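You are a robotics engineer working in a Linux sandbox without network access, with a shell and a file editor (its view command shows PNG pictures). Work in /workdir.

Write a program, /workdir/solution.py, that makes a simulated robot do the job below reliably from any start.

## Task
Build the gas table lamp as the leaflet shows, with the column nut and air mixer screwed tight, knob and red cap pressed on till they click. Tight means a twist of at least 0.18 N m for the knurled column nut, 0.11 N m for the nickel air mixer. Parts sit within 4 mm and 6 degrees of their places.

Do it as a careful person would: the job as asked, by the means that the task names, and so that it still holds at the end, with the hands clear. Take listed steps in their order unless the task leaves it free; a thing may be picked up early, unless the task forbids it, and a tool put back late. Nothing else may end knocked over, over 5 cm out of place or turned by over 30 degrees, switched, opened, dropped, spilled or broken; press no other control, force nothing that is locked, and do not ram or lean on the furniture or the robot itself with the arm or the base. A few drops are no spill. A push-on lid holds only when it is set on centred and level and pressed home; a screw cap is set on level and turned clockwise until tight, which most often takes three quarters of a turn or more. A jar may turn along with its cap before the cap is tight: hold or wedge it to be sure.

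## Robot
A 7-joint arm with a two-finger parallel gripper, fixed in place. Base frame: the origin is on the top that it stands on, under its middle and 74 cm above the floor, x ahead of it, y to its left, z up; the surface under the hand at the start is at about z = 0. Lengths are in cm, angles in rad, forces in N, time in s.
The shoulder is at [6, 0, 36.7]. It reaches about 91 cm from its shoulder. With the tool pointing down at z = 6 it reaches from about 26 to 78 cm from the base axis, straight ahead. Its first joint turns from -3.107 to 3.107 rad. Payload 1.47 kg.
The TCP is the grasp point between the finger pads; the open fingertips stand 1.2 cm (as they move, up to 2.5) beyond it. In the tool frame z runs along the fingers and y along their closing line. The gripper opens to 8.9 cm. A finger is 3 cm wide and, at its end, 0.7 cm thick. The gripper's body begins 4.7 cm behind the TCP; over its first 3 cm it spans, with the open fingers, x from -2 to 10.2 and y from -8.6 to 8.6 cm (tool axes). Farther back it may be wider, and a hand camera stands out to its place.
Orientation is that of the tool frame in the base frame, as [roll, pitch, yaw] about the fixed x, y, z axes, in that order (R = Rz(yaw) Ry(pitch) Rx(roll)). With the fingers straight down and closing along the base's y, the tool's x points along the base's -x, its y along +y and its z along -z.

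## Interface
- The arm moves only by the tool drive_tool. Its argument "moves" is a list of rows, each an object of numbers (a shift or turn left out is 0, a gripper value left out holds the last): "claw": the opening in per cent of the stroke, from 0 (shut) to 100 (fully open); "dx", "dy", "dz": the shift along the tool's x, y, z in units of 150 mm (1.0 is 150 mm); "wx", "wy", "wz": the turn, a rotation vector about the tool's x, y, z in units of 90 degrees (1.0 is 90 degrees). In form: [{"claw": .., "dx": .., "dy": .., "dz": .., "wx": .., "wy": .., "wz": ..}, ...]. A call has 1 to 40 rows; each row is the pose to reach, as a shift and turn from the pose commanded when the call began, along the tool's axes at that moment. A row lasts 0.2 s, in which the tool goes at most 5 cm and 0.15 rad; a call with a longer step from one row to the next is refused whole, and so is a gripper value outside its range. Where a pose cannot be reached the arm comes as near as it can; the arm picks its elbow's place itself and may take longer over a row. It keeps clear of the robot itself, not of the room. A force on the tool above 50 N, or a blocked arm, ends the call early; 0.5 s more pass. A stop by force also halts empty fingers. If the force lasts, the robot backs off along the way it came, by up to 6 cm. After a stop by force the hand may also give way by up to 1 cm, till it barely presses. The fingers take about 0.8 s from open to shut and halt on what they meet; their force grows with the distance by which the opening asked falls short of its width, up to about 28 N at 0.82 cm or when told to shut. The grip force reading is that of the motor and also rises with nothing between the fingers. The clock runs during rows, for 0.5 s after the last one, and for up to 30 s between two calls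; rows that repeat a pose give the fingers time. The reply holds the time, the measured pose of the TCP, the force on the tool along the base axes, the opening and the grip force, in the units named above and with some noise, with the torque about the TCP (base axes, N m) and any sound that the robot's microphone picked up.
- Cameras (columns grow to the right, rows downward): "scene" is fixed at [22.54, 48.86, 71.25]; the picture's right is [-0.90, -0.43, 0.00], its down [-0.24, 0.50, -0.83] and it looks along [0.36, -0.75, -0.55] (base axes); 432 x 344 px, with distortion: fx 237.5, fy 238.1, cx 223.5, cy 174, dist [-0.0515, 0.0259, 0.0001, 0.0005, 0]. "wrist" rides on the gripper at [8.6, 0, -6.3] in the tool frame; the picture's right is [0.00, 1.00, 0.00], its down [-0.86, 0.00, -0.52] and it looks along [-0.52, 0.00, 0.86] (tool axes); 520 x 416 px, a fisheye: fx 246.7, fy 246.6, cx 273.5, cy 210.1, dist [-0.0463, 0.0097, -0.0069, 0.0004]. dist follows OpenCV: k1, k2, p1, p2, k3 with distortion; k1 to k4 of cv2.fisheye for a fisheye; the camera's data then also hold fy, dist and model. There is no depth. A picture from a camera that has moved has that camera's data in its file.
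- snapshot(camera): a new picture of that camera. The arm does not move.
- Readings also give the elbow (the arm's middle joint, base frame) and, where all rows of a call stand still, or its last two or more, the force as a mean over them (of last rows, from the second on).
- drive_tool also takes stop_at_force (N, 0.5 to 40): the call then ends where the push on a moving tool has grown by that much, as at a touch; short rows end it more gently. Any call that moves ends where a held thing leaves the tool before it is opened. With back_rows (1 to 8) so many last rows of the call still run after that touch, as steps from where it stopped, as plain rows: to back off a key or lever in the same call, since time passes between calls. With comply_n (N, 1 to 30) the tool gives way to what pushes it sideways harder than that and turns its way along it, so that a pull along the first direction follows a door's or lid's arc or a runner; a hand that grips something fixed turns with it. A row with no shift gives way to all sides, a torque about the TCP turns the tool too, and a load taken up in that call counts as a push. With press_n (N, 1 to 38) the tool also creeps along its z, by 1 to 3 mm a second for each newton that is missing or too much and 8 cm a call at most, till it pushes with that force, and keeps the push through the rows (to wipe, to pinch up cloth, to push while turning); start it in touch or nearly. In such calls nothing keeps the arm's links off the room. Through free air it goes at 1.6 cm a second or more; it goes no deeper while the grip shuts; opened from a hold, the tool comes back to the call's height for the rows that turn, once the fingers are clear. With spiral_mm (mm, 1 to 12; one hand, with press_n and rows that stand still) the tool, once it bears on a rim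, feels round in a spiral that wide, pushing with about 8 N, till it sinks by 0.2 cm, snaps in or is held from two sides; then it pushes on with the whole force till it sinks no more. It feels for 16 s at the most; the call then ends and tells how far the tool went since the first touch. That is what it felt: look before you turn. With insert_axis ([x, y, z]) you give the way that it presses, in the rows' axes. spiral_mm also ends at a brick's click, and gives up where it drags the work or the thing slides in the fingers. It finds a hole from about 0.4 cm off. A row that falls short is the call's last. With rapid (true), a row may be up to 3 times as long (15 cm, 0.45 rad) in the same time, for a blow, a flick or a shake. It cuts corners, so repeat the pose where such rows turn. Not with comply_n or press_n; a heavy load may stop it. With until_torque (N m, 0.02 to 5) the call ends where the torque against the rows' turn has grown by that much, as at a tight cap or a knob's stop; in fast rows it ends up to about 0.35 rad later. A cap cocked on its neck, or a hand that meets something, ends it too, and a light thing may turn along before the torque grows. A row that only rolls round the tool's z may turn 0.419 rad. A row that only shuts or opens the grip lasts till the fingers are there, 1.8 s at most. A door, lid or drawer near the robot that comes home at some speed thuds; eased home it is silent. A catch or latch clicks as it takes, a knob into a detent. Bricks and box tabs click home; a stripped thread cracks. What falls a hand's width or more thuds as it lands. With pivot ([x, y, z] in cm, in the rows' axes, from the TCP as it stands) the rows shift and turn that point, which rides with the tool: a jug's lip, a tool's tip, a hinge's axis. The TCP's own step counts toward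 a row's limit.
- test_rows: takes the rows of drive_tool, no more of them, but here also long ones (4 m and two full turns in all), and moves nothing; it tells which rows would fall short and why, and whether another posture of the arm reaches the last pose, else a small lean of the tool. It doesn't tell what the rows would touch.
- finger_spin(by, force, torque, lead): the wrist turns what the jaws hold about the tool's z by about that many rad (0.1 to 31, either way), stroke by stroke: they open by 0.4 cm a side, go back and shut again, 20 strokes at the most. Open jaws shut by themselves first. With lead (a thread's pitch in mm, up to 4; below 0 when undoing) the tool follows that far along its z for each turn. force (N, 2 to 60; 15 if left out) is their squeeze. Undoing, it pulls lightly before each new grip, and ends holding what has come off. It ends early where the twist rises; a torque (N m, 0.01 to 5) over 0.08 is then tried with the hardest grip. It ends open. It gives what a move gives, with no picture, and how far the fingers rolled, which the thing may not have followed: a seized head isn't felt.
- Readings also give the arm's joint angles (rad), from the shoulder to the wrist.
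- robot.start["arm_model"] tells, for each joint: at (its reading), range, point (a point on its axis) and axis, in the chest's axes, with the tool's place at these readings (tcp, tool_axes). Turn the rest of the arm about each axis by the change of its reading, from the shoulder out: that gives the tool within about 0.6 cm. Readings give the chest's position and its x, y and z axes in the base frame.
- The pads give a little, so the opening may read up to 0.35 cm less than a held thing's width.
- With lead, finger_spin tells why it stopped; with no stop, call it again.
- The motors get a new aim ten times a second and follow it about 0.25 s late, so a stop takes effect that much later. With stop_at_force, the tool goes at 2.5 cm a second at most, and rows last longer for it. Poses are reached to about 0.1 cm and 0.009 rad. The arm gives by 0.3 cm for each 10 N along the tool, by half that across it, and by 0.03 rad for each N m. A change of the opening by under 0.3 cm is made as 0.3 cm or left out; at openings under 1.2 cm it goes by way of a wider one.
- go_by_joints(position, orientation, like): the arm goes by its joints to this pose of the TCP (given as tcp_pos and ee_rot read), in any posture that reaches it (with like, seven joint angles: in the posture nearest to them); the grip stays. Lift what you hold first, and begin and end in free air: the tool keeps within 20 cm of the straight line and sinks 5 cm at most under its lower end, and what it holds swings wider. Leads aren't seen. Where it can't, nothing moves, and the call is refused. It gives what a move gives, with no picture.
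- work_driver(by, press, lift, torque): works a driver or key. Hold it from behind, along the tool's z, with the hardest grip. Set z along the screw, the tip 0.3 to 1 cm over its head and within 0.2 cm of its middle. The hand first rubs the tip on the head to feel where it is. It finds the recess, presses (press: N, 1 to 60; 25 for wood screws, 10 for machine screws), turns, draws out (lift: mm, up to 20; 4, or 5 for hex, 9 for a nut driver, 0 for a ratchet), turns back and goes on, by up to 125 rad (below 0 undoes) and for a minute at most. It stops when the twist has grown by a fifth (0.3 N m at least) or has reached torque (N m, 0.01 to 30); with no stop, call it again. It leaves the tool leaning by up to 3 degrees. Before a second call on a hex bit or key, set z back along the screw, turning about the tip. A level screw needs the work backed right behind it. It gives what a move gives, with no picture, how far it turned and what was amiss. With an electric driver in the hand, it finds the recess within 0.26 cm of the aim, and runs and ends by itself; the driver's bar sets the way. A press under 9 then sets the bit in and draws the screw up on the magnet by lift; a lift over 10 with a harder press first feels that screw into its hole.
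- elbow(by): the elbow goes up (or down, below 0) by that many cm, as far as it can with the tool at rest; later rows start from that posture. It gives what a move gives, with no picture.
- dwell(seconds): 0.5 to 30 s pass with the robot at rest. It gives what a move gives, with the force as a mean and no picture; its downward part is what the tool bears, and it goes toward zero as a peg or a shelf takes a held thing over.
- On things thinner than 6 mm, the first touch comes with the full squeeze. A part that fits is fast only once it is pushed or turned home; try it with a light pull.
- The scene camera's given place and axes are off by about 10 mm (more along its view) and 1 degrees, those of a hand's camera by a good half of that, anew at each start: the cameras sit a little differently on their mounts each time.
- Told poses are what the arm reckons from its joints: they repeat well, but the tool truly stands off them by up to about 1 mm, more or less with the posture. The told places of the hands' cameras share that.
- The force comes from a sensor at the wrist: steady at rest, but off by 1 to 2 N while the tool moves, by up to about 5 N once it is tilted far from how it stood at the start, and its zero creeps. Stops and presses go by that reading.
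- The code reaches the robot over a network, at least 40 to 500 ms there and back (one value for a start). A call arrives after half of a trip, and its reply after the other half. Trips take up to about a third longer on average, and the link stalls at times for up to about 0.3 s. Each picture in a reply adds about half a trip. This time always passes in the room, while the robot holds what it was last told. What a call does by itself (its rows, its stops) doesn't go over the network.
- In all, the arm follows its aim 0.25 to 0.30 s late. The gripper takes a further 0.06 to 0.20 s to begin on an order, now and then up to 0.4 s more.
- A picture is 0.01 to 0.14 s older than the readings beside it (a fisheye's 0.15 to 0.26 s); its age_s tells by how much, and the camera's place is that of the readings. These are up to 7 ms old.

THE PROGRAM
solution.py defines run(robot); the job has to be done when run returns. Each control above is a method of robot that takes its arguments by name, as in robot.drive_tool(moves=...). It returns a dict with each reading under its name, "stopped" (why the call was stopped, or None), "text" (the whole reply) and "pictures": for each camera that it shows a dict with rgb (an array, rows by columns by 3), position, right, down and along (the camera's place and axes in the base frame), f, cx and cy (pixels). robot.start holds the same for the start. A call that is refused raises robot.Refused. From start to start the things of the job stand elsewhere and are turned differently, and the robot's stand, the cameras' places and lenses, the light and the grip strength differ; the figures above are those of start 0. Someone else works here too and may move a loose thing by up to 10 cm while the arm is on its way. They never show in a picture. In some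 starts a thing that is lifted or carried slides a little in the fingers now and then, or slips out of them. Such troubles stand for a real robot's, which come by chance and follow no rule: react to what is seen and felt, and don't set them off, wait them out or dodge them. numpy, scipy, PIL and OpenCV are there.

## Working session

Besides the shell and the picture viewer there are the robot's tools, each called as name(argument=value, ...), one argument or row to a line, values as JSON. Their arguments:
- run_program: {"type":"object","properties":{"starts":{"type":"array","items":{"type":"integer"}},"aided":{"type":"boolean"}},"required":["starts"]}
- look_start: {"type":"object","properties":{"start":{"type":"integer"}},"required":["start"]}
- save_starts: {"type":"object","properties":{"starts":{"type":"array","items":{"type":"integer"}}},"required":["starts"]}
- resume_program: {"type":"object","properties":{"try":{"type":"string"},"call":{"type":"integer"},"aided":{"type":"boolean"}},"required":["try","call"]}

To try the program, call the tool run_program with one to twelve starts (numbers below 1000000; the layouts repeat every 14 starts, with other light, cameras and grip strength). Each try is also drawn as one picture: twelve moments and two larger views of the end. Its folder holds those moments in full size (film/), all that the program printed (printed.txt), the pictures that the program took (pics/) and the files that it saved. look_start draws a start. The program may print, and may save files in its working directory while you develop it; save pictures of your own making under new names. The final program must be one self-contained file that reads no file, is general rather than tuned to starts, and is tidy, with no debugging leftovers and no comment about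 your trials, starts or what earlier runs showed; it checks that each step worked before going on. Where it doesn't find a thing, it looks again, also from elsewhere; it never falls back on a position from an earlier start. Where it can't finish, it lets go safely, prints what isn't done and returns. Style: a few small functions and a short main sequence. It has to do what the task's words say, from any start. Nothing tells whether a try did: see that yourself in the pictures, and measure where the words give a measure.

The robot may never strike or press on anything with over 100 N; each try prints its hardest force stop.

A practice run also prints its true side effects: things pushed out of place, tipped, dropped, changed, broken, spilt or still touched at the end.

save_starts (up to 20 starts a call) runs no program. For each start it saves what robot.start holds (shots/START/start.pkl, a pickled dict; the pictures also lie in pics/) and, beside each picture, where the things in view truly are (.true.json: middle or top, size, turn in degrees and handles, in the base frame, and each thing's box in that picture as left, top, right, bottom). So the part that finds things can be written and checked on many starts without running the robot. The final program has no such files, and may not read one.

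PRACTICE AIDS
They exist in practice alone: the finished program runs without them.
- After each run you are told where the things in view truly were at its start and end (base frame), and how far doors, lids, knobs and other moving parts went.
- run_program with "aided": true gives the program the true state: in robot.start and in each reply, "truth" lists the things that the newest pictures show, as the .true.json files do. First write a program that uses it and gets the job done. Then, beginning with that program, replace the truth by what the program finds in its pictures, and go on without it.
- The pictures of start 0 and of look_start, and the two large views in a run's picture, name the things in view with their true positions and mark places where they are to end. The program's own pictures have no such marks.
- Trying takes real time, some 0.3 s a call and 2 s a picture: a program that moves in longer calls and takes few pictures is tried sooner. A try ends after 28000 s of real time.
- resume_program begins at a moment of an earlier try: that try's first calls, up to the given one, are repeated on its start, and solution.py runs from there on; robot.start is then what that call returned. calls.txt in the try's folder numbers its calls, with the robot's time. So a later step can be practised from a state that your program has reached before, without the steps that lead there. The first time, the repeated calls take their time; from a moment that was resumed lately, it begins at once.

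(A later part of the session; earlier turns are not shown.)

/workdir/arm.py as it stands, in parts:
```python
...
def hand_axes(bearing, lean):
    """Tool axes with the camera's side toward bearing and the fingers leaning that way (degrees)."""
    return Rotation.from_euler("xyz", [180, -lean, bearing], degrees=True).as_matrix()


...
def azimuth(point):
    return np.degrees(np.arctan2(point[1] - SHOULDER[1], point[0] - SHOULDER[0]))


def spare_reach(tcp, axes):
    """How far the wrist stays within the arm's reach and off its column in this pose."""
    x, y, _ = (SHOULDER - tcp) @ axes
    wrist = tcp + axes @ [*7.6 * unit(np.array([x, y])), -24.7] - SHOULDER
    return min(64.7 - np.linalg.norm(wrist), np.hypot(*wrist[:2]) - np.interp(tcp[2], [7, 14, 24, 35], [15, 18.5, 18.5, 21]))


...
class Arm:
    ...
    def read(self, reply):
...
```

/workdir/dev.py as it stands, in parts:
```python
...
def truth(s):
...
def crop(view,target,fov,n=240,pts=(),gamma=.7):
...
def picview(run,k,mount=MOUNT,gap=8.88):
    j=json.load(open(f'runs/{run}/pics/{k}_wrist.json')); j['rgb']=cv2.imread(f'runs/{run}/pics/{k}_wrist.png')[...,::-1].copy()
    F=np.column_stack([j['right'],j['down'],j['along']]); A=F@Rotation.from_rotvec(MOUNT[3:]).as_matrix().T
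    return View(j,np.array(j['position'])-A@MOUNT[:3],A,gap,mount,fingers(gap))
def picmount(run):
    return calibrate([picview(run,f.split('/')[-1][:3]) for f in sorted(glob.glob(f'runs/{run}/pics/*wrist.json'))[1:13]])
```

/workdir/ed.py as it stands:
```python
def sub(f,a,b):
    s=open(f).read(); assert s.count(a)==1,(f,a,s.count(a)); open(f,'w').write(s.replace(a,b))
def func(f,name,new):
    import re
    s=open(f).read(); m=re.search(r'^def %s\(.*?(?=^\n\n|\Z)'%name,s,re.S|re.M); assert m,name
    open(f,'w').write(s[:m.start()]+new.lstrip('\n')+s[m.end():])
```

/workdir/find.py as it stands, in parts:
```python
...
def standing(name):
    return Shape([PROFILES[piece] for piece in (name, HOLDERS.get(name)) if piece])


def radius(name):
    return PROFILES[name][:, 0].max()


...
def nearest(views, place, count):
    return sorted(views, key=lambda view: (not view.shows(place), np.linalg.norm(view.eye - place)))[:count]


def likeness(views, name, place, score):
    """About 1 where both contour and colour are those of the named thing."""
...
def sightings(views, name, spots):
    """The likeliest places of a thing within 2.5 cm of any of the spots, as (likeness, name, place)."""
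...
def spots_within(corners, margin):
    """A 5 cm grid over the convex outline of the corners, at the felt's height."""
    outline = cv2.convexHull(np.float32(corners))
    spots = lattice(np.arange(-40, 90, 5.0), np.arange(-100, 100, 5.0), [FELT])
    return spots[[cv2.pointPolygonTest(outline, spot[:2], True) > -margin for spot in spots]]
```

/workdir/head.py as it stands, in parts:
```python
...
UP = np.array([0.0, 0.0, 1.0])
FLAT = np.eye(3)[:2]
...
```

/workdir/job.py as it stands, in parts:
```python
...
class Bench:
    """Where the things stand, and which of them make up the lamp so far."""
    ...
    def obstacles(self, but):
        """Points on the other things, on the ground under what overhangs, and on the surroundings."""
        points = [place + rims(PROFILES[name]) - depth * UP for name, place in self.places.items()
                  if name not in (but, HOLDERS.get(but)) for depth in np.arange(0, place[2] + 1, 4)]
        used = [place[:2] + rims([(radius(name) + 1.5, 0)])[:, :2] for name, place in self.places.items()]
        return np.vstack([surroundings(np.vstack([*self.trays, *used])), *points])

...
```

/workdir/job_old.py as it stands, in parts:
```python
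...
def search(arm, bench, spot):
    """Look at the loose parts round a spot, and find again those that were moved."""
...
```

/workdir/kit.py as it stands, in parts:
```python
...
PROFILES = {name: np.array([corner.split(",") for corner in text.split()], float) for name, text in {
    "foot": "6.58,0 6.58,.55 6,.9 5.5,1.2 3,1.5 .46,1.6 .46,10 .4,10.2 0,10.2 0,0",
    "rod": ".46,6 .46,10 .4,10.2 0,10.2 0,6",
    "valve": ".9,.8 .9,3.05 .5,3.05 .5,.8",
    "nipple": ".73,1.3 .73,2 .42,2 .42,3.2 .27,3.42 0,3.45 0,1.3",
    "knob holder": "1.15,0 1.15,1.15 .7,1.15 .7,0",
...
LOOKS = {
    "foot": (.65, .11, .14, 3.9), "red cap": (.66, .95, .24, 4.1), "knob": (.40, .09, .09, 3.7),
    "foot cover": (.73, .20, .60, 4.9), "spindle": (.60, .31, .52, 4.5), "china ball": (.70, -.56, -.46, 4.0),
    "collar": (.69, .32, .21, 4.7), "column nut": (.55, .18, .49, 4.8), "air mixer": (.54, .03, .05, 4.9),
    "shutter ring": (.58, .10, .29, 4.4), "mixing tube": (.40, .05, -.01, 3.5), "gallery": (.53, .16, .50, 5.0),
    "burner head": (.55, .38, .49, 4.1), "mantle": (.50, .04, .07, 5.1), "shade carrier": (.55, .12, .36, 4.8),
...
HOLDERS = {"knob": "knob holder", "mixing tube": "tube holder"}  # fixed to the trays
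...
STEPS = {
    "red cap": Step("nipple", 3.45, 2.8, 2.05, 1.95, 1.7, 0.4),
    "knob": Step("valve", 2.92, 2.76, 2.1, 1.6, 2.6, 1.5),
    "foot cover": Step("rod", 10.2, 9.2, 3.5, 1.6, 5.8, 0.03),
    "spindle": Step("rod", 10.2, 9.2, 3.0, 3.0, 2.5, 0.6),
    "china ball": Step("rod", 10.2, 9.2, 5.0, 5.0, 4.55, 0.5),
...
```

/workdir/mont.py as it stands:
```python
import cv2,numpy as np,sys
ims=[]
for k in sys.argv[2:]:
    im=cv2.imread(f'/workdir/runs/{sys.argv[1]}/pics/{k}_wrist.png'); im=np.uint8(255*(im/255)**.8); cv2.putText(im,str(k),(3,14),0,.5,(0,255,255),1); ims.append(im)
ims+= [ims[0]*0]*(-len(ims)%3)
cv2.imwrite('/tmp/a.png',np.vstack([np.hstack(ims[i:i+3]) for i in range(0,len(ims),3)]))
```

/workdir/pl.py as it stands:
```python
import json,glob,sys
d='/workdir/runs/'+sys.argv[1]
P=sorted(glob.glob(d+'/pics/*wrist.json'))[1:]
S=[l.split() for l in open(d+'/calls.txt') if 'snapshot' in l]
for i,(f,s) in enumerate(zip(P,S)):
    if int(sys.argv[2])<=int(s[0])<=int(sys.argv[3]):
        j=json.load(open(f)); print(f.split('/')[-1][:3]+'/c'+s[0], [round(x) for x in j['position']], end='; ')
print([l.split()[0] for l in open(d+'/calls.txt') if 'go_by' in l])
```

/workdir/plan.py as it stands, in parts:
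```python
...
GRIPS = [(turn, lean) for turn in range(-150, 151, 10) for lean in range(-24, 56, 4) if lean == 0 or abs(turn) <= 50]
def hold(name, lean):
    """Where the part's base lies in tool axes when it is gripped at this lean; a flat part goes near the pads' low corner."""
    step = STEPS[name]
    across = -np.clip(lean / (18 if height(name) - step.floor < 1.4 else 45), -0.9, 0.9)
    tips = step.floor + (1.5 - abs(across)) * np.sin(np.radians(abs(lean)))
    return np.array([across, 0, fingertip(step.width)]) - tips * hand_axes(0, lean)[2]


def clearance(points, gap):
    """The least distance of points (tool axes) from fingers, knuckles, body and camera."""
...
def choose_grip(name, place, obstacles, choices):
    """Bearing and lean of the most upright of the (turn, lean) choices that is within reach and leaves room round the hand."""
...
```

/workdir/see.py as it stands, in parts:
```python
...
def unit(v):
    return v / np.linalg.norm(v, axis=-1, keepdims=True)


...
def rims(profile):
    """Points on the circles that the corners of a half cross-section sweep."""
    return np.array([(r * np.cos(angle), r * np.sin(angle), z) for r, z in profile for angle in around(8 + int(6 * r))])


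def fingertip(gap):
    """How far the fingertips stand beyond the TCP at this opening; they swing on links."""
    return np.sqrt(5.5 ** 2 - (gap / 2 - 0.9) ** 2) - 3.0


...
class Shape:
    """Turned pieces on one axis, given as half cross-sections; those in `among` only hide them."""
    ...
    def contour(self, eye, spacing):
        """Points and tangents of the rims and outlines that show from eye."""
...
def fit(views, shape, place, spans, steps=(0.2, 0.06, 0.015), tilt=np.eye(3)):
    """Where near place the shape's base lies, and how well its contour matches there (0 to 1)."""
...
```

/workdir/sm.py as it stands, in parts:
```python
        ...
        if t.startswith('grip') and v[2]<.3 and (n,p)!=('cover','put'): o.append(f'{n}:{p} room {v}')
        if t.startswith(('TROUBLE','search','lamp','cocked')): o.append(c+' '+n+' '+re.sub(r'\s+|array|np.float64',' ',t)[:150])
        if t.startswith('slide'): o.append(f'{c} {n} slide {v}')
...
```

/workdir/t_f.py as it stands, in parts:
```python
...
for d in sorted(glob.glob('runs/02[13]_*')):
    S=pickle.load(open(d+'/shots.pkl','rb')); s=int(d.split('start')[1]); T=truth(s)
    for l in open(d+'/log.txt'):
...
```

resume_program(
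  try="038_start85",
  call=186,
  aided=true,
)

```text
start 85: the program ran to its end; ended at 374 s after 9 calls; force stops 0; side effects: none; picture: runs/040_start85/film.png
truly, at the start (base frame, cm): table lamp foot middle [33.4, -39.5, 5.1], turned -97.0 degrees; brass foot cover middle [20.6, -21.7, 1.6], turned -90.0 degrees; bronze spindle middle [20.8, -54.7, 1.9], turned -89.0 degrees; blue china ball middle [35.1, -61.5, 2.4], turned -89.0 degrees; copper collar middle [21.0, -61.3, 1.4], turned -89.0 degrees; air shutter ring middle [28.0, -61.1, 1.7], turned -89.0 degrees; blued mixing tube middle [42.3, -74.0, 3.3], turned -89.0 degrees; pierced gallery middle [30.6, -21.8, 1.8], turned -90.0 degrees; bronze burner head middle [28.1, -67.7, 1.9], turned -89.0 degrees; white lamp mantle middle [35.3, -74.1, 3.4], turned -89.0 degrees; shade carrier middle [23.1, -7.4, 1.5], turned -90.0 degrees; glass chimney middle [42.7, -62.8, 5.9], turned -89.0 degrees; green glass shade middle [38.3, -7.5, 4.3], turned -90.0 degrees; nickel shade crown middle [40.6, -21.8, 1.5], turned -90.0 degrees; copper smoke cowl middle [38.3, -54.3, 2.5], turned -89.0 degrees; knurled column nut middle [21.1, -67.9, 2.2], turned -89.0 degrees
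truly, at the end (base frame, cm): table lamp foot middle [33.4, -39.5, 5.1], turned -97.0 degrees; brass foot cover middle [33.6, -38.1, 2.3], turned -87.0 degrees; bronze spindle middle [33.6, -38.1, 4.0], turned -68.0 degrees; blue china ball middle [33.6, -38.1, 6.5], turned 31.0 degrees; air shutter ring middle [28.0, -61.1, 1.7], turned -89.0 degrees; blued mixing tube middle [42.3, -74.0, 3.3], turned -89.0 degrees; pierced gallery middle [30.6, -21.8, 1.8], turned -90.0 degrees; bronze burner head middle [28.1, -67.7, 1.9], turned -89.0 degrees; white lamp mantle middle [35.3, -74.1, 3.4], turned -89.0 degrees; shade carrier middle [23.1, -7.4, 1.5], turned -90.0 degrees; glass chimney middle [42.7, -62.8, 5.9], turned -89.0 degrees; green glass shade middle [38.3, -7.5, 4.3], turned -90.0 degrees; nickel shade crown middle [40.6, -21.8, 1.5], turned -90.0 degrees; copper smoke cowl middle [38.3, -54.3, 2.5], turned -89.0 degrees; knurled column nut middle [21.1, -67.9, 2.2], turned -89.0 degrees; nickel air mixer middle [27.8, -54.5, 2.3], turned -89.0 degrees
[28.68, -31.08, 15.92] [3.138, 0.0, -0.94] [0.4, 0.4, 0.0] 0.0 stopped in row 9: the held thing left the tool; the commanded pose is now the measured one ['heard: thud']
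{'name': 'copper collar', 'centre': [-114.3, -41.8, -72.6], 'yaw': 5.0, 'tilt': 90, 'foot_top_z': [-74.6, -70.6]}
{'name': 'copper collar', 'centre': [-146.5, -44.5, -72.6], 'yaw': 5.0, 'tilt': 90, 'foot_top_z': [-74.4, -70.8]}
{'name': 'copper collar', 'centre': [-146.5, -44.5, -72.6], 'yaw': 5.0, 'tilt': 90, 'foot_top_z': [-74.4, -70.8]}
{'name': 'copper collar', 'centre': [-146.5, -44.5, -72.6], 'yaw': 5.0, 'tilt': 90, 'foot_top_z': [-74.4, -70.8]}
```

View /tmp/a.png

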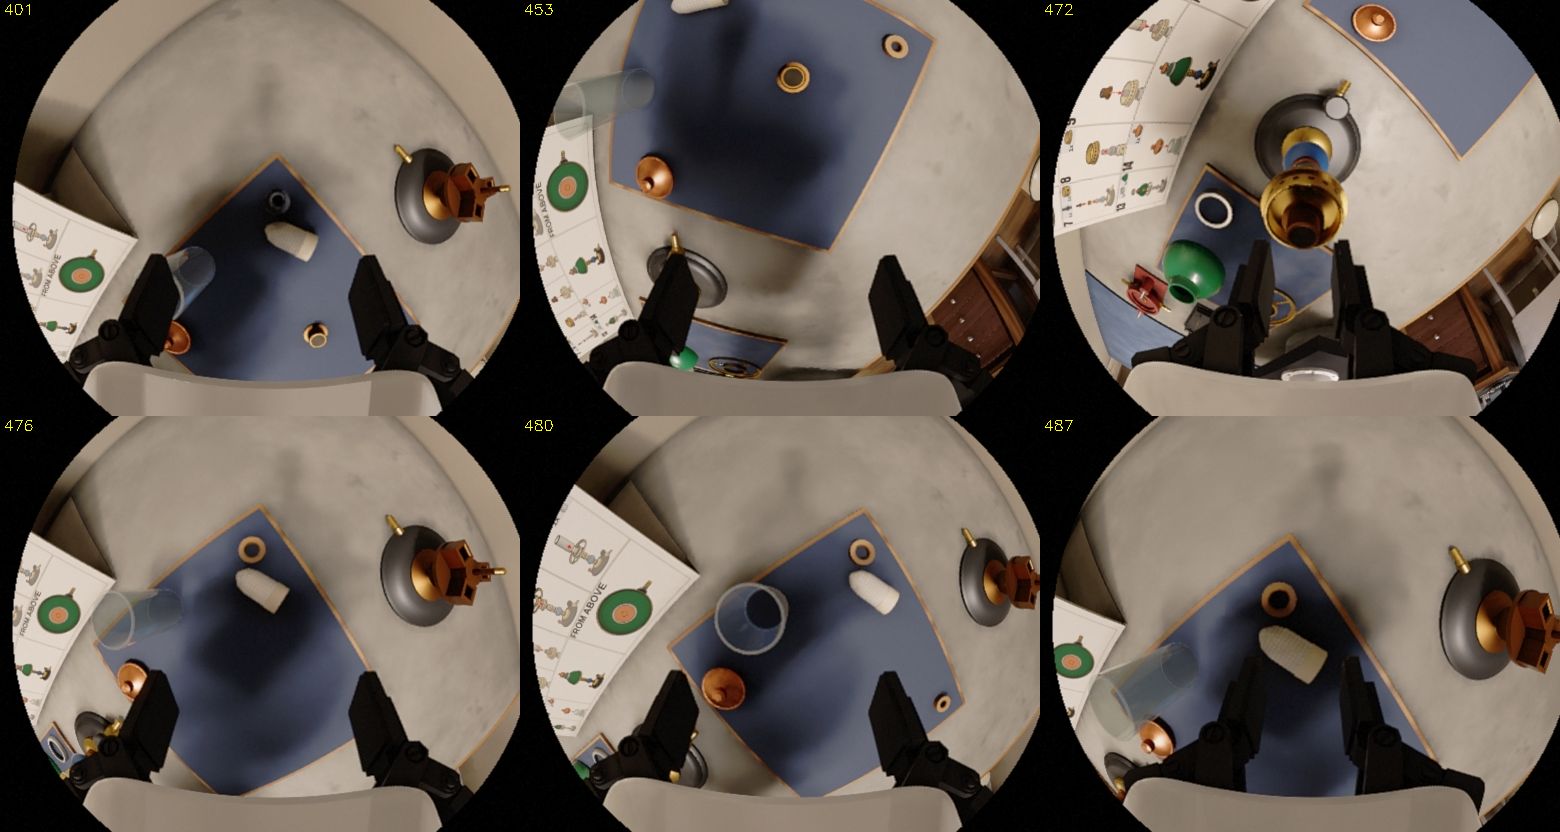

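```bash
cd /workdir && python3 pl.py 038_start87 0 335
```

```text
002/c2 [0, -48, 44]; 005/c4 [29, -43, 44]; 008/c6 [33, -1, 28]; 010/c8 [43, -21, 28]; 013/c10 [21, -23, 28]; 015/c12 [19, -37, 30]; 018/c14 [29, -50, 30]; 020/c16 [43, -41, 30]; 026/c20 [35, -28, 30]; 028/c22 [41, -55, 28]; 031/c24 [35, -75, 28]; 033/c26 [17, -64, 28]; 036/c28 [27, -73, 24]; 039/c31 [29, -80, 16]; 043/c34 [27, -73, 24]; 045/c36 [35, -69, 24]; 048/c38 [19, -77, 24]; 052/c41 [12, -71, 28]; 054/c43 [27, -77, 28]; 057/c45 [37, -64, 28]; 059/c47 [29, -72, 26]; 063/c50 [32, -76, 19]; 071/c57 [34, -32, 27]; 075/c60 [33, -33, 19]; 111/c91 [39, -39, 17]; 115/c94 [20, -73, 24]; 118/c97 [6, -71, 28]; 121/c99 [21, -79, 28]; 123/c101 [32, -66, 28]; 125/c103 [20, -73, 24]; 129/c106 [24, -79, 17]; 138/c114 [36, -43, 25]; 141/c117 [39, -50, 17]; 203/c174 [40, -50, 18]; 207/c177 [25, -29, 22]; 210/c180 [24, -29, 13]; 217/c187 [35, -37, 22]; 221/c190 [40, -44, 21]; 230/c198 [39, -44, 21]; 233/c201 [21, -53, 22]; 236/c204 [23, -62, 14]; 244/c211 [35, -37, 22]; 246/c213 [40, -44, 22]; 252/c219 [39, -44, 21]; 256/c222 [34, -60, 22]; 259/c225 [26, -62, 15]; 267/c232 [35, -37, 22]; 269/c234 [40, -44, 21]; 277/c242 [39, -44, 21]; 281/c245 [20, -60, 22]; 284/c248 [22, -68, 13]; 291/c255 [35, -37, 22]; 294/c258 [39, -44, 21]; 303/c266 [39, -44, 21]; 306/c269 [20, -66, 22]; 309/c272 [20, -75, 15]; 317/c279 [35, -37, 22]; 320/c282 [39, -44, 21]; 342/c302 [26, -37, 22]; 344/c304 [28, -53, 23]; 347/c307 [31, -62, 15]; 355/c315 [35, -37, 23]; 357/c317 [39, -44, 23]; 377/c335 [27, -41, 24]; ['18', '78', '294', '328']
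```

```bash
cd /workdir && python3 mont.py 038_start87 031 036 039 043 059 063
```

```text
(no output)
```

View /tmp/a.png

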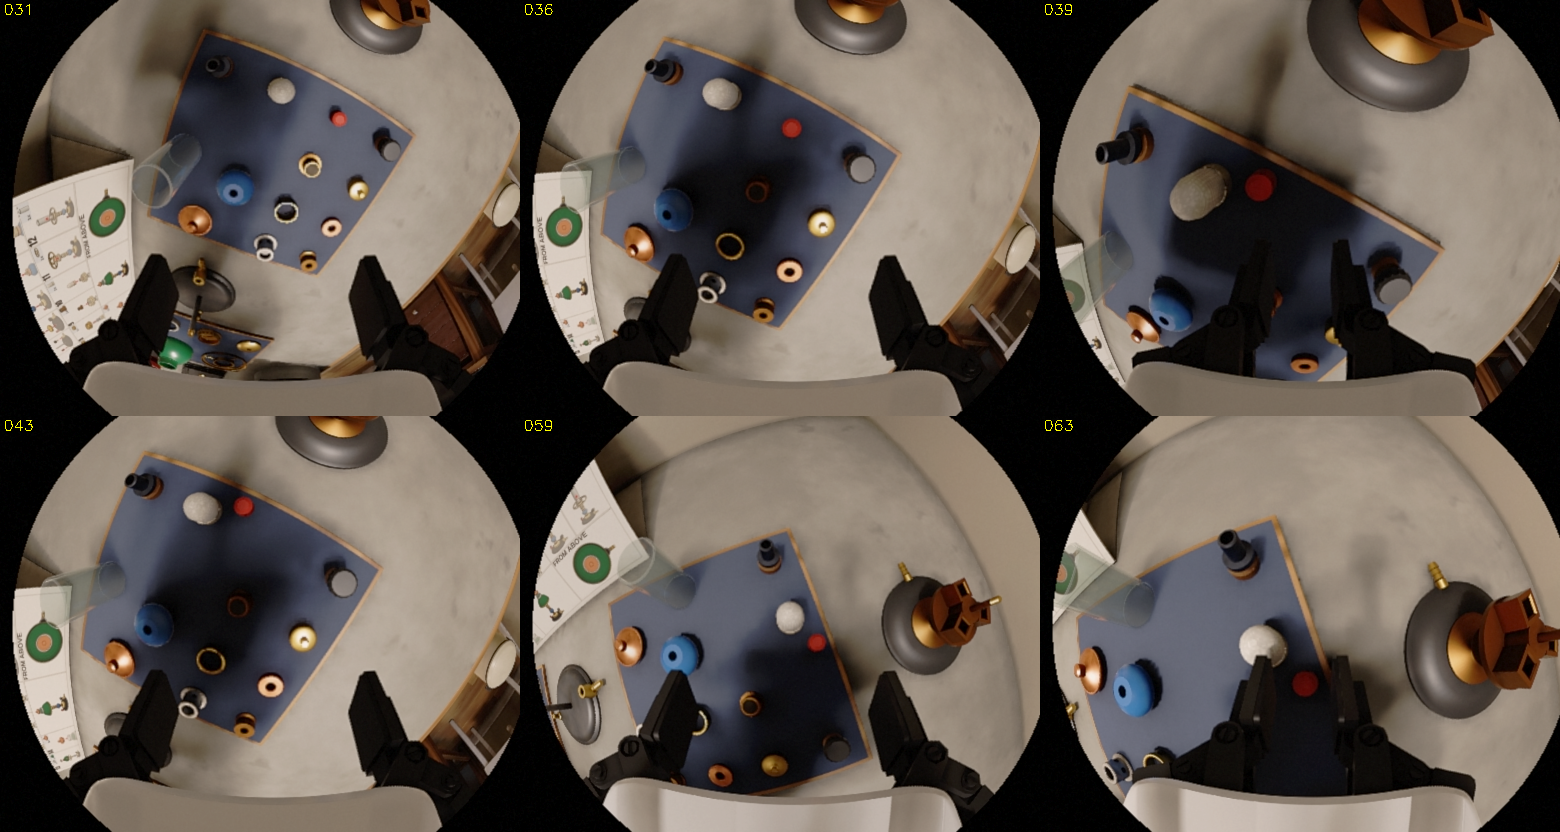

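```bash
cd /workdir && cat dev.py; ls runs/*/shots.pkl | tr '\n' ' ' | sed 's/runs\///g; s/\/shots.pkl//g'; df -h . | tail -1
```

```text
for f in 'head dbg kit see calib find arm plan'.split(): exec(open('/workdir/'+f+'.py').read())
import json,sys,glob
from vis import grid
def truth(s):
    T={}
    for c in ('wrist','scene'):
        for t in json.load(open(f'shots/{s%14}/pics/000_{c}.true.json'))['things']: T[t['name']]=t
    out={n:np.array(t['centre'][:2]) for k,t in T.items() for n in PROFILES if k.endswith(n)}
    a=np.radians(T['bronze spindle']['yaw']+90);R=np.array([[np.cos(a),-np.sin(a)],[np.sin(a),np.cos(a)]])
    out['air mixer']=out['spindle']+R@[7,0];out['knob']=out['column nut']+R@[0,-6.6];out['red cap']=out['burner head']+R@[0,-6.6];out.setdefault('mixing tube',out['mantle']+R@[7,0])
    a=np.radians(T['table lamp foot']['yaw']);d=np.array([np.cos(a),np.sin(a)]);out['foot']=out['foot']-1.4*d;out['valve']=out['foot']+6.2*d;out['nipple']=out['foot']-5.2*d
    return {n:np.r_[p,0 if n in('foot','valve','nipple') else .9] for n,p in out.items()}
def mkview(x,mount=None): return View(*x[1:5],x[5] if mount is None else mount,fingers(x[4]))
def crop(view,target,fov,n=240,pts=(),gamma=.7):
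    a=unit(target-view.eye);r=unit(np.cross(view.frame[:,1],a));d=np.cross(a,r)
    g=np.linspace(-.5,.5,n)*fov
    P=target+g[None,:,None]*r+g[:,None,None]*d
    im=cv2.remap(view.rgb[...,::-1],*view.project(P),cv2.INTER_LANCZOS4);im=np.uint8(255*(im/255)**gamma)
    for Q,col in zip(pts,[(0,0,255),(0,255,0),(255,255,0)]):
        q=Q-view.eye;q=q/(q@a)[:,None]*np.linalg.norm(target-view.eye)
        for u,v in zip((q@r/fov+.5)*(n-1),(q@d/fov+.5)*(n-1)): cv2.circle(im,(int(u*16),int(v*16)),10,col,-1,cv2.LINE_AA,4)
    return im
def label(im,t): cv2.putText(im,t,(3,12),0,.42,(0,255,255),1);return im
def picview(run,k,mount=MOUNT,gap=8.88):
    j=json.load(open(f'runs/{run}/pics/{k}_wrist.json')); j['rgb']=cv2.imread(f'runs/{run}/pics/{k}_wrist.png')[...,::-1].copy()
    F=np.column_stack([j['right'],j['down'],j['along']]); A=F@Rotation.from_rotvec(MOUNT[3:]).as_matrix().T
    return View(j,np.array(j['position'])-A@MOUNT[:3],A,gap,mount,fingers(gap))
def picmount(run):
    return calibrate([picview(run,f.split('/')[-1][:3]) for f in sorted(glob.glob(f'runs/{run}/pics/*wrist.json'))[1:13]])
003_start0 004_start0 005_start0 006_start0 007_start0 007_start4 007_start5 007_start6 007_start8 007_start9 008_start0 009_start0 010_start0 011_start0 012_start0 012_start2 012_start9 013_start1 013_start3 013_start4 013_start9 014_start1 014_start3 014_start4 014_start9 015_start1 015_start10 015_start11 015_start12 015_start7 018_start12 018_start13 018_start16 018_start19 018_start3 018_start7 019_start20 019_start22 019_start23 019_start24 019_start25 019_start28 019_start29 019_start31 019_start32 019_start33 020_start22 020_start28 020_start31 020_start7 021_start28 021_start29 021_start34 021_start35 021_start36 021_start37 021_start38 021_start39 021_start40 021_start41 022_start22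 022_start28 022_start35 022_start37 023_start42 023_start43 023_start44 023_start45 023_start46 023_start47 023_start48 023_start49 023_start50 023_start51 025_start53 025_start61 027_start0 027_start9 028_start1 028_start4 028_start6 028_start9 032_start63 032_start70 037_start61 037_start65 037_start68 037_start74 037_start79 /dev/vda        252G  9.8G   72G  13% /
```

```bash
cd /workdir && cat > t_89.py <<'EOF'
exec(open('dev.py').read())
run='038_start89'; m=picmount(run); print(m)
n='mixing tube'; T=truth(89)
sv=[picview(run,f.split('/')[-1][:3],m) for f in sorted(glob.glob(f'runs/{run}/pics/*wrist.json'))[1:13]]
p0,s0=fit(nearest(sv,T[n],5),standing(n),T[n],FLAT*.6,(.08,.02)); print('survey',p0-T[n],s0)
a,b=picview(run,'336',m),picview(run,'339',m,2.6)
for vs in ([a],[b],[a,b]):
    p,s=fit(vs,standing(n),p0,FLAT,(.1,.03,.015)); print(p-T[n],s)
c,d=picview(run,'346',m,1.36),picview(run,'348',m,1.36)
g=hold(n,36); sh=Shape([PROFILES[n]])
ims=[]
for v in (a,b):
    ims.append(crop(v,T[n]+2*UP,7,300,[T[n]+standing(n).contour(v.eye-T[n],.3)[0]],gamma=.45))
for v in (c,d):
    base=v.tcp+v.axes@g; X=unit(v.axes[:,0]*[1,1,0]); side=.1*v.axes[:,1]
    for nm,pl,sp in (('null',base,[.15*UP,side]),('slide',base-1.1*UP,[1.1*UP,side]),('x',base,[.6*X,side]),('xz',base-1.1*UP,[.6*X,1.1*UP,side])):
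        p,s=fit([v],sh,pl,sp,(.05,.015)); print(nm,round((p-base)@X,2),round((p-base)[2],2),round(s,2))
    ims.append(crop(v,base+3*UP,5,300,[base+sh.contour(v.eye-base,.3)[0]],gamma=.5))
cv2.imwrite('/tmp/a.png',np.hstack(ims))
EOF
python3 t_89.py
```

```text
[ 8.25   0.096 -6.371 -0.435 -0.427  1.529]
survey [-0.075 -0.02   0.   ] 0.3300182594447847
[-0.108  0.213  0.   ] 0.39028230406746034
[-0.175 -0.102  0.   ] 0.24825256147540983
[-0.123  0.195  0.   ] 0.28137378124999995
null -0.0 -0.03 0.21
slide -0.0 -1.48 0.39
x 0.2 -0.0 0.32
xz -0.33 -2.25 0.4
null -0.0 -0.1 0.18
slide -0.0 -1.62 0.33
x 0.2 -0.0 0.33
xz -0.35 -2.25 0.38
```

View /tmp/a.png

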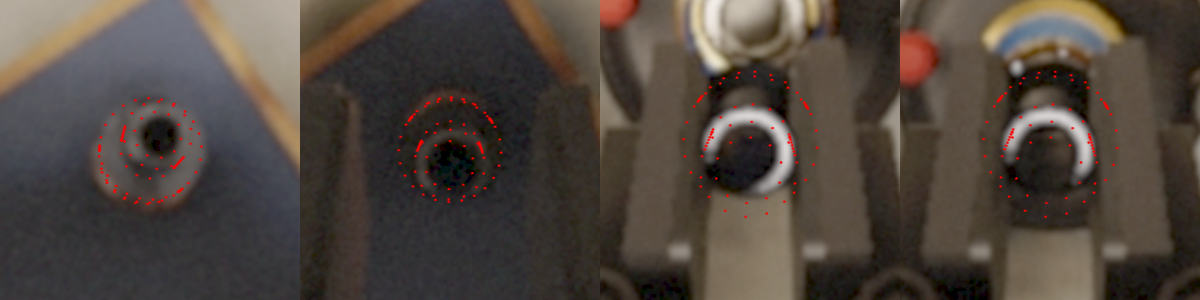

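```bash
cd /workdir && grep -H "search" runs/0{19,20,21,22,23,25,37}*/log.txt | sed 's/runs\///; s/\/log.txt:\*//; s/array//g; s/np.float64//g' | tr -d "'[]()" | tr -s ' ' | cut -c1-130 | awk '!s[$1]++' | head -24; cat > t_room.py <<'EOF'
exec(open('dev.py').read()); exec(open('job.py').read())
rng=np.random.default_rng(0)
def mkbench(s,name):
    T=truth(s); b=Bench(); b.places=dict(T); b.places['rod']=T['foot']
    for k,h in HOLDERS.items(): b.places[h]=T[k]
    def tray(c,ex,hx,hy):
        ey=np.array([-ex[1],ex[0]]); return np.array([c+i*hx*ex+j*hy*ey for i,j in((1,1),(1,-1),(-1,-1),(-1,1))])
    b.trays=[tray((T['spindle']+T['mixing tube'])[:2]/2,unit((T['air mixer']-T['spindle'])[:2]),13.2,12.8),
             tray(T['gallery'][:2]+unit((T['shade crown']-T['foot cover'])[:2])@[[0,1],[-1,0]]*8.8,unit((T['shade crown']-T['foot cover'])[:2]),15,13)]
    for k in STEPS:
        if k==name: break
        b.places[k]=b.places[STEPS[k].onto]*[1,1,0]+STEPS[k].seat*UP; b.lamp.add(k)
    return b
def cases(name,count):
    while count:
        b=mkbench(rng.integers(14),name); a=rng.uniform(0,7); p=b.places[name]+rng.uniform(3,10)*np.array([np.cos(a),np.sin(a),0])
        if max(cv2.pointPolygonTest(np.float32(t),p[:2],True) for t in b.trays)<radius(name): continue
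        if min(np.hypot(*(q-p)[:2])-radius(k)-radius(name) for k,q in b.places.items() if k!=name)<.8: continue
        b.places[name]=p; count-=1; yield b
if __name__=='__main__':
  for name in STEPS:
    if name in HOLDERS or name=='shade carrier': continue
    R=[]
    for b in cases(name,40):
        try: choose_grip(name,b.places[name],b.obstacles(name),GRIPS); R.append(float(LOG[-1].split()[-1]))
        except Trouble: R.append(-9)
    print(name,np.sort(R)[:8])
EOF
timeout 550 python3 t_room.py
```

```text
019_start29 282 shutter ring:pick search shutter ring, 28.05, -61.09, 0.9 , 19.85, -58.36, 0.9 shutter ring, 0.92
019_start31 288 foot cover:pick search foot cover, 20.17, -21.92, 0.9 , 19.54, -21.33, 0.9 foot cover, 0.87
020_start28 145 knob:pick search knob, 33.05, -45.14, 0.9 , None chimney, 1.14, air mixer, 1.14, shade crown, 1.06, shade carrier,
021_start28 115 knob:pick search knob, 33.12, -45.01, 0.9 , None chimney, 1.15, air mixer, 1.15, shade carrier, 1.06, shade crown,
021_start29 152 spindle:pick search spindle, 20.94, -54.69, 0.9 , 20.08, -57.58, 0.9 spindle, 0.78
021_start37 174 knob:pick search knob, 24.98, -44.17, 0.9 , None chimney, 1.18, air mixer, 1.16, shade crown, 1.1, shade carrier, 
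021_start39 211 column nut:pick search column nut, 20.55, -67.73, 0.9 , 24.21, -62.58, 0.9 column nut, 0.97
023_start42 45 red cap:pick search red cap, 26.1, -73.6, 0.9, 22.74, -68.91, 0.9 red cap, 0.86
023_start46 160 spindle:pick search spindle, 20.08, -47.97, 0.9 , 18.6 , -50.62, 0.9 spindle, 0.85
023_start47 155 spindle:pick search spindle, 21.33, -53.98, 0.9 , 20.16, -56.72, 0.9 spindle, 0.93
023_start48 335 shutter ring:pick search shutter ring, 27.26, -59.61, 0.9 , 31.56, -54.45, 0.9 shutter ring, 0.79
023_start51 45 red cap:pick search red cap, 23.29, -73.91, 0.9 , 19.77, -70.23, 0.9 red cap, 0.89
025_start53 141 foot cover:pick search foot cover, 21.02, -21.48, 0.9 , 21.8 , -18.52, 0.9 foot cover, 0.77
025_start61 225 collar:pick search collar, 21.33, -60.62, 0.9 , 22.81, -54.3 , 0.9 collar, 0.85
037_start74 340 gallery:pick search gallery, 30.39, -18.52, 0.9 , 24.21, -15.31, 0.9 gallery, 1.1
red cap [0.18 0.26 0.26 0.3  0.32 0.36 0.38 0.39]
foot cover [0.73 0.9  1.01 1.02 1.05 1.07 1.08 1.1 ]
spindle [0.28 0.29 0.32 0.32 0.34 0.39 0.4  0.41]
china ball [-0.41  0.32  0.43  0.51  0.52  0.53  0.66  0.89]
collar [0.14 0.2  0.21 0.25 0.27 0.34 0.34 0.37]
column nut [0.47 0.78 0.78 0.83 0.85 0.98 0.99 1.  ]
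air mixer [0.36 0.66 0.97 0.98 1.01 1.03 1.03 1.03]
shutter ring [0.71 0.77 0.97 1.01 1.04 1.05 1.05 1.07]
gallery [0.53 1.03 1.04 1.05 1.13 1.15 1.24 1.26]
burner head [0.6  0.8  0.88 0.9  0.96 0.99 1.   1.  ]
mantle [0.38 0.61 0.68 0.7  0.79 0.91 0.95 0.96]
chimney [3.31 3.38 3.5  3.7  3.71 3.77 3.84 3.91]
shade [3.88 3.88 3.97 4.1  4.22 4.31 4.34 4.38]
shade crown [1.   1.   1.02 1.06 1.07 1.08 1.14 1.21]
smoke cowl [1.73 1.83 1.85 1.91 1.98 2.15 2.26 2.57]
```

```bash
cd /workdir && cat > t_87.py <<'EOF'
__name__='x'
exec(open('t_room.py').read())
run='038_start87'; m=picmount(run)
vs=[picview(run,k,m) for k in ('052','054','057')]
b=mkbench(87,'red cap')
for n,g in (('red cap',[30.3,-75,.9]),('mantle',b.places['mantle'])):
    p,s=fit(vs,standing(n),np.array(g),2*FLAT); print(n,p,s); b.places[n]=p
print(choose_grip('red cap',b.places['red cap'],b.obstacles('red cap'),GRIPS),LOG[-1])
v=picview(run,'063',m); print(v.tcp,np.degrees(np.arctan2(v.axes[0,1],-v.axes[1,1])),np.degrees(np.arcsin(v.axes[2,0])))
print(choose_grip('red cap',b.places['red cap'],b.obstacles('red cap'),[(t,l) for t in range(-150,151,10) for l in range(-24,56,4)]),LOG[-1])
EOF
python3 t_87.py; python3 mont.py 038_start87 071 115 256
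```

```text
red cap [ 30.152 -75.23    0.9  ] 0.6951032081117021
mantle [ 33.318 -73.663   0.9  ] 0.5011951616795367
(np.float64(-22.201411206682977), 40) * 0  grip 50.00 40 room 0.24
[ 29.26  -74.916   8.203] -22.191894463239883 40.0918696430686
(np.float64(-22.201411206682977), 40) * 0  grip 50.00 40 room 0.24
```

View /tmp/a.png

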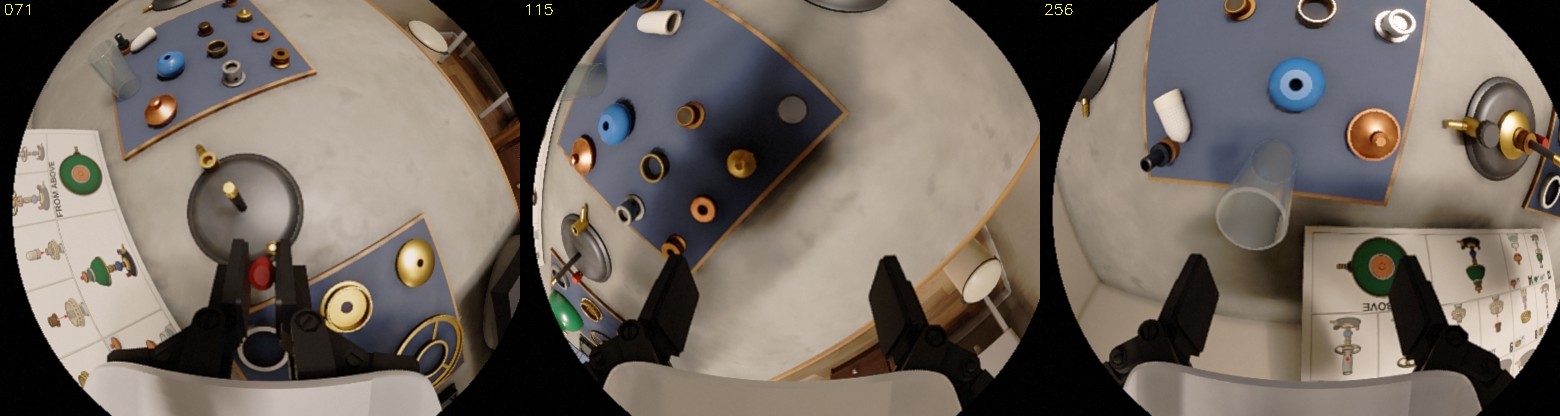

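```bash
cd /workdir && python3 - <<'EOF'
from ed import *
sub('see.py','''def fingertip(gap):''','''def skin(profile):
    """Points all over the outside of a turned piece."""
    edges = zip(profile, profile[1:-1])
    return rims(np.vstack([np.linspace(a, b, int(np.abs(b - a).max() / 0.6) + 1, endpoint=False) for a, b in edges] + [profile[-2]]))


def fingertip(gap):''')
sub('job.py','points = [place + rims(PROFILES[name]) - depth','points = [place + skin(PROFILES[name]) - depth')
EOF
python3 t_87.py; time timeout 560 python3 t_room.py
```

```text
red cap [ 30.152 -75.23    0.9  ] 0.6951032081117021
mantle [ 33.318 -73.663   0.9  ] 0.5011951616795367
(np.float64(-32.20141120668298), 28) * 0  grip 40.00 28 room -0.30
[ 29.26  -74.916   8.203] -22.191894463239883 40.0918696430686
(np.float64(-32.20141120668298), 28) * 0  grip 40.00 28 room -0.30
red cap [0.06 0.14 0.18 0.26 0.26 0.3  0.32 0.36]
foot cover [0.73 0.9  1.01 1.02 1.05 1.07 1.08 1.1 ]
spindle [0.26 0.29 0.32 0.32 0.34 0.35 0.39 0.41]
china ball [-0.64 -0.57 -0.5  -0.41 -0.07  0.32  0.48  0.5 ]
collar [0.14 0.19 0.21 0.25 0.27 0.34 0.34 0.37]
column nut [0.47 0.78 0.78 0.83 0.85 0.98 1.   1.02]
air mixer [0.36 0.66 0.97 0.98 1.01 1.02 1.03 1.03]
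shutter ring [0.71 0.77 0.97 1.01 1.04 1.05 1.05 1.07]
gallery [0.49 0.91 0.94 1.03 1.04 1.11 1.14 1.16]
burner head [0.37 0.76 0.8  0.89 0.94 0.96 0.99 0.99]
mantle [-0.24 -0.24 -0.06 -0.04  0.38  0.79  0.86  0.96]
chimney [3.31 3.38 3.5  3.7  3.71 3.77 3.84 3.91]
shade [3.88 3.88 3.97 4.1  4.22 4.31 4.34 4.38]
shade crown [1.   1.   1.02 1.06 1.07 1.08 1.14 1.21]
smoke cowl [1.73 1.83 1.85 1.91 1.98 2.15 2.26 2.57]
real	4m40.185s
user	4m5.612s
sys	0m34.686s
```

```bash
cd /workdir && cat > t_87.py <<'EOF'
__name__='x'
exec(open('t_room.py').read())
def best(b,name,turns,leans,acr,margin=1.2):
    place=b.places[name]; O=b.obstacles(name); O=O[np.linalg.norm(O-place,axis=1)<20]; step=STEPS[name]; R=[]
    for t in turns:
      for l in leans:
        for a in acr:
            axes=hand_axes(azimuth(place)+t,l)
            h=hold(name,l) if a is None else np.array([a,0,fingertip(step.width)])-(step.floor+(1.5+a*np.sign(l))*np.sin(np.radians(abs(l))))*hand_axes(0,l)[2]
            tcp=place-axes@h
            if spare_reach(tcp,axes)>.3: R.append((round(float(clearance((O-tcp)@axes,step.width+margin)),2),t,l,a or 0))
    return max(R)
b=mkbench(87,'red cap'); b.places['red cap']=np.array([30.15,-75.23,.9])
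print(best(b,'red cap',range(-90,91,10),range(-24,56,4),[None]))
print(best(b,'red cap',range(-90,91,10),range(-24,56,4),[None],.7))
print(best(b,'red cap',range(-90,91,10),range(-24,56,4),[-.9,.9]))
print(best(b,'red cap',range(-90,91,5),range(0,56,2),[-.9]))
for name in ('china ball','mantle'):
  k=0
  for b in cases(name,60):
    if np.hypot(*(b.places[name]-b.places['chimney'])[:2])>6.7 or k>4: continue
    r=best(b,name,range(-50,51,10),range(-24,56,4),[None]); r=max(r,best(b,name,range(-150,151,10),[0],[None]))
    if r[0]<.1: k+=1; print(name,b.places[name]-b.places['chimney'],r,best(b,name,range(-90,91,10),range(-24,56,4),[None]),best(b,name,range(-90,91,10),range(-24,56,8),[-.9,.9]))
EOF
time python3 t_87.py
```

```text
(-0.02, 50, 52, 0)
(0.1, 50, 52, 0)
(0.78, 50, 48, 0.9)
(-0.01, 45, 54, -0.9)Traceback (most recent call last):
  File "/workdir/t_87.py", line 22, in <module>
    r=best(b,name,range(-50,51,10),range(-24,56,4),[None]); r=max(r,best(b,name,range(-150,151,10),[0],[None]))
                                                                    ~~~~^^^^^^^^^^^^^^^^^^^^^^^^^^^^^^^^^^^^^^
  File "/workdir/t_87.py", line 12, in best
    return max(R)
ValueError: max() iterable argument is empty

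real	0m2.057s
user	0m2.157s
sys	0m0.072s
```

```bash
cd /workdir && sed -i 's/return max(R)/return max(R+[(-9,)])/; s/,best(b,name,range(-90,91,10),range(-24,56,8),\[-.9,.9\]))/,best(b,name,range(-90,91,10),range(-24,56,4),[None],.8))/' t_87.py && python3 t_87.py | tail -n +5
```

```text
china ball [-3.234 -5.11   0.   ] (-0.15, 40, 52, 0) (-0.15, 40, 52, 0) (-0.06, 60, 28, 0)
china ball [-1.515 -5.937  0.   ] (-0.14, -40, 12, 0) (-0.14, -40, 12, 0) (-0.14, -40, 12, 0)
mantle [-0.703 -5.286  0.   ] (-0.54, 50, 52, 0) (-0.13, 60, 52, 0) (-0.16, 60, 52, 0)
mantle [-1.07  -5.132  0.   ] (-0.36, -20, 8, 0) (-0.18, 60, 52, 0) (0.01, 60, 52, 0)
```

```bash
cd /workdir && cat > t_th.py <<'EOF'
exec(open('dev.py').read())
S=collections.defaultdict(list);H=collections.defaultdict(list)
for f in glob.glob('runs/02[1-5]*/log.txt')+glob.glob('runs/037*/log.txt'):
    for l in open(f):
        m=re.match(r'\* \d+ ([a-z ]+):pick there (.*)',l)
        if m:
            v=[float(x) for x in re.findall('(?:^|\\d )'+m[1]+r' (-?\d\.\d)(?=\d)',m[2])]
            if re.search(m[1]+r' \S+$',m[2]) and len(v)>=2: S[m[1]].append(v[0]);H[m[1]].append(v[-1])
for n in STEPS: print(n[:10].ljust(10),np.sort(S[n])[[0,1,2,4,8]],np.median(S[n]),np.sort(H[n])[[0,1,2,4]])
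def sh(vs,n,p):
    q,s=fit(vs,standing(n),p,.4*FLAT,(.1,)); return round(s/LOOKS[n][0],2),round(likeness(vs,n,q,s),2)
run='038_start87'; m=picmount(run); vs=[picview(run,k,m) for k in('476','480','484')]; p=np.array([33.32,-73.66,.9])
print(np.array([sh([v],'mantle',p) for v in vs]+[sh(vs,'mantle',p),sh([picview(run,'487',m,3.9)],'mantle',p)]).T)
run='038_start89'; m=picmount(run); print(np.array(sh([picview(run,'373',m)],'mixing tube',np.array([31,-37.45,.9]))))
EOF
python3 t_th.py
```

```text
red cap    [0.  0.  1.1 1.1 1.1] 1.2 [0.  0.1 0.7 0.7]
knob       [0.2 0.2 0.2 0.2 0.2] 0.9 [0. 0. 0. 0.]
foot cover [0.  0.8 0.9 0.9 0.9] 0.9 [0.  0.7 0.7 0.8]
spindle    [0.  0.  0.  1.2 1.2] 1.3 [0.1 0.1 0.1 0.5]
china ball [0.9 1.  1.  1.  1.1] 1.1 [0.7 0.7 0.7 0.8]
collar     [0.1 0.7 0.7 0.8 0.9] 1.0 [0.  0.6 0.7 0.7]
column nut [0.  0.6 1.1 1.2 1.3] 1.3 [0.1 0.3 0.6 0.6]
air mixer  [0.8 0.8 0.8 0.8 0.8] 0.8 [0.7 0.7 0.7 0.7]
shutter ri [0.  1.1 1.2 1.2 1.3] 1.3 [0.  0.7 0.8 0.8]
mixing tub [0.7 0.8 0.8 0.9 1.1] 1.1 [0.4 0.4 0.5 0.5]
gallery    [0.  0.9 0.9 0.9 1. ] 1.0 [-0.   0.8  0.8  0.8]
burner hea [0.9 1.  1.  1.  1.1] 1.1 [0.5 0.5 0.6 0.7]
mantle     [1.2 1.3 1.3 1.3 1.4] 1.4 [0.7 0.8 0.8 0.8]
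shade carr [0.9 0.9 0.9 1.  1. ] 1.0 [0.8 0.8 0.9 0.9]
chimney    [1.4 1.5 1.5 1.6 1.8] 1.9 [1.2 1.2 1.2 1.3]
shade      [0.8 0.8 0.9 1.  1. ] 1.0 [0.7 0.7 0.7 0.7]
shade crow [0.9 1.  1.  1.  1.1] 1.1 [0.9 0.9 0.9 0.9]
smoke cowl [0.8 0.8 0.8 0.8 0.8] 0.8 [0.8 0.8 0.8 0.8]
[[ 0.47  0.14  0.11  0.11  0.25]
 [-0.05 -0.11 -0.29 -0.27 -0.34]]
[0.65 0.33]
```

```bash
cd /workdir && cat > t_ly.py <<'EOF'
exec(open('dev.py').read())
for n in STEPS:
    P=PROFILES[n]; M=cv2.moments(np.float32(P)); cz=M['m11']/M['m10']
    t=np.radians(np.arange(-1,182)); h=(P[:,:1]*np.abs(np.sin(t))+(cz-P[:,1:])*np.cos(t)).max(0)
    i=np.where((h[1:-1]<h[:-2])&(h[1:-1]<=h[2:]))[0]
    print(n,round(cz,1),[(int(k),round(float(h[k+1]),2)) for k in i])
run='038_start87'; m=picmount(run); vs=[picview(run,k,m) for k in('118','121','123')]
print(sightings(vs,'mantle',spots_within([[33.3,-73.6]],14))[:2])
EOF
python3 t_ly.py; python3 pl.py 029_start68 215 275
```

```text
red cap 0.9 [(0, 0.88), (90, 0.85), (167, 0.99)]
knob 2.2 [(0, 2.21), (65, 1.27), (90, 1.3), (176, 0.79)]
foot cover 0.5 [(0, 0.52), (90, 2.89), (180, 0.86)]
spindle 1.0 [(0, 0.98), (93, 1.28), (180, 1.02)]
china ball 1.5 [(0, 1.5), (180, 1.5)]
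collar 0.5 [(0, 0.49), (89, 1.39), (180, 0.51)]
column nut 0.8 [(0, 0.81), (90, 1.3), (129, 1.34), (180, 1.79)]
air mixer 1.2 [(0, 1.18), (100, 1.44), (180, 1.6)]
shutter ring 0.8 [(0, 0.8), (89, 1.49), (180, 0.8)]
mixing tube 2.0 [(0, 2.03), (90, 1.18), (167, 2.81), (180, 2.77)]
gallery 0.5 [(0, 0.47), (107, 2.78), (180, 1.15)]
burner head 0.7 [(0, 0.74), (104, 1.23), (180, 1.26)]
mantle 2.1 [(0, 2.07), (94, 1.3)]
shade carrier 0.4 [(0, 0.35), (88, 6.49), (180, 0.77)]
chimney 5.0 [(0, 5.0), (90, 2.2), (180, 5.0)]
shade 2.1 [(0, 2.07), (125, 4.83), (180, 4.73)]
shade crown 0.6 [(0, 0.59), (90, 2.95), (180, 0.61)]
smoke cowl 1.0 [(0, 0.99), (90, 2.4), (132, 1.85), (162, 2.1)]
[(np.float64(0.7308087660111704), 'mantle', array([ 35.705, -72.812,   0.9  ])), (np.float64(0.6606129619980287), 'mantle', array([ 27.1 , -60.16,   0.9 ]))]
250/c216 [37, -45, 21]; 257/c222 [37, -45, 21]; 260/c225 [21, -61, 22]; 263/c228 [25, -68, 13]; 271/c235 [33, -38, 22]; 274/c238 [37, -45, 21]; 280/c244 [37, -45, 21]; 284/c247 [21, -67, 22]; 287/c250 [25, -75, 15]; 296/c259 [21, -67, 22]; 298/c261 [30, -64, 22]; 301/c263 [13, -71, 22]; 304/c266 [8, -68, 28]; 306/c268 [24, -78, 28]; 308/c270 [34, -62, 28]; 310/c272 [21, -67, 22]; 312/c274 [30, -64, 22]; ['20', '281', '388', '421']
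```

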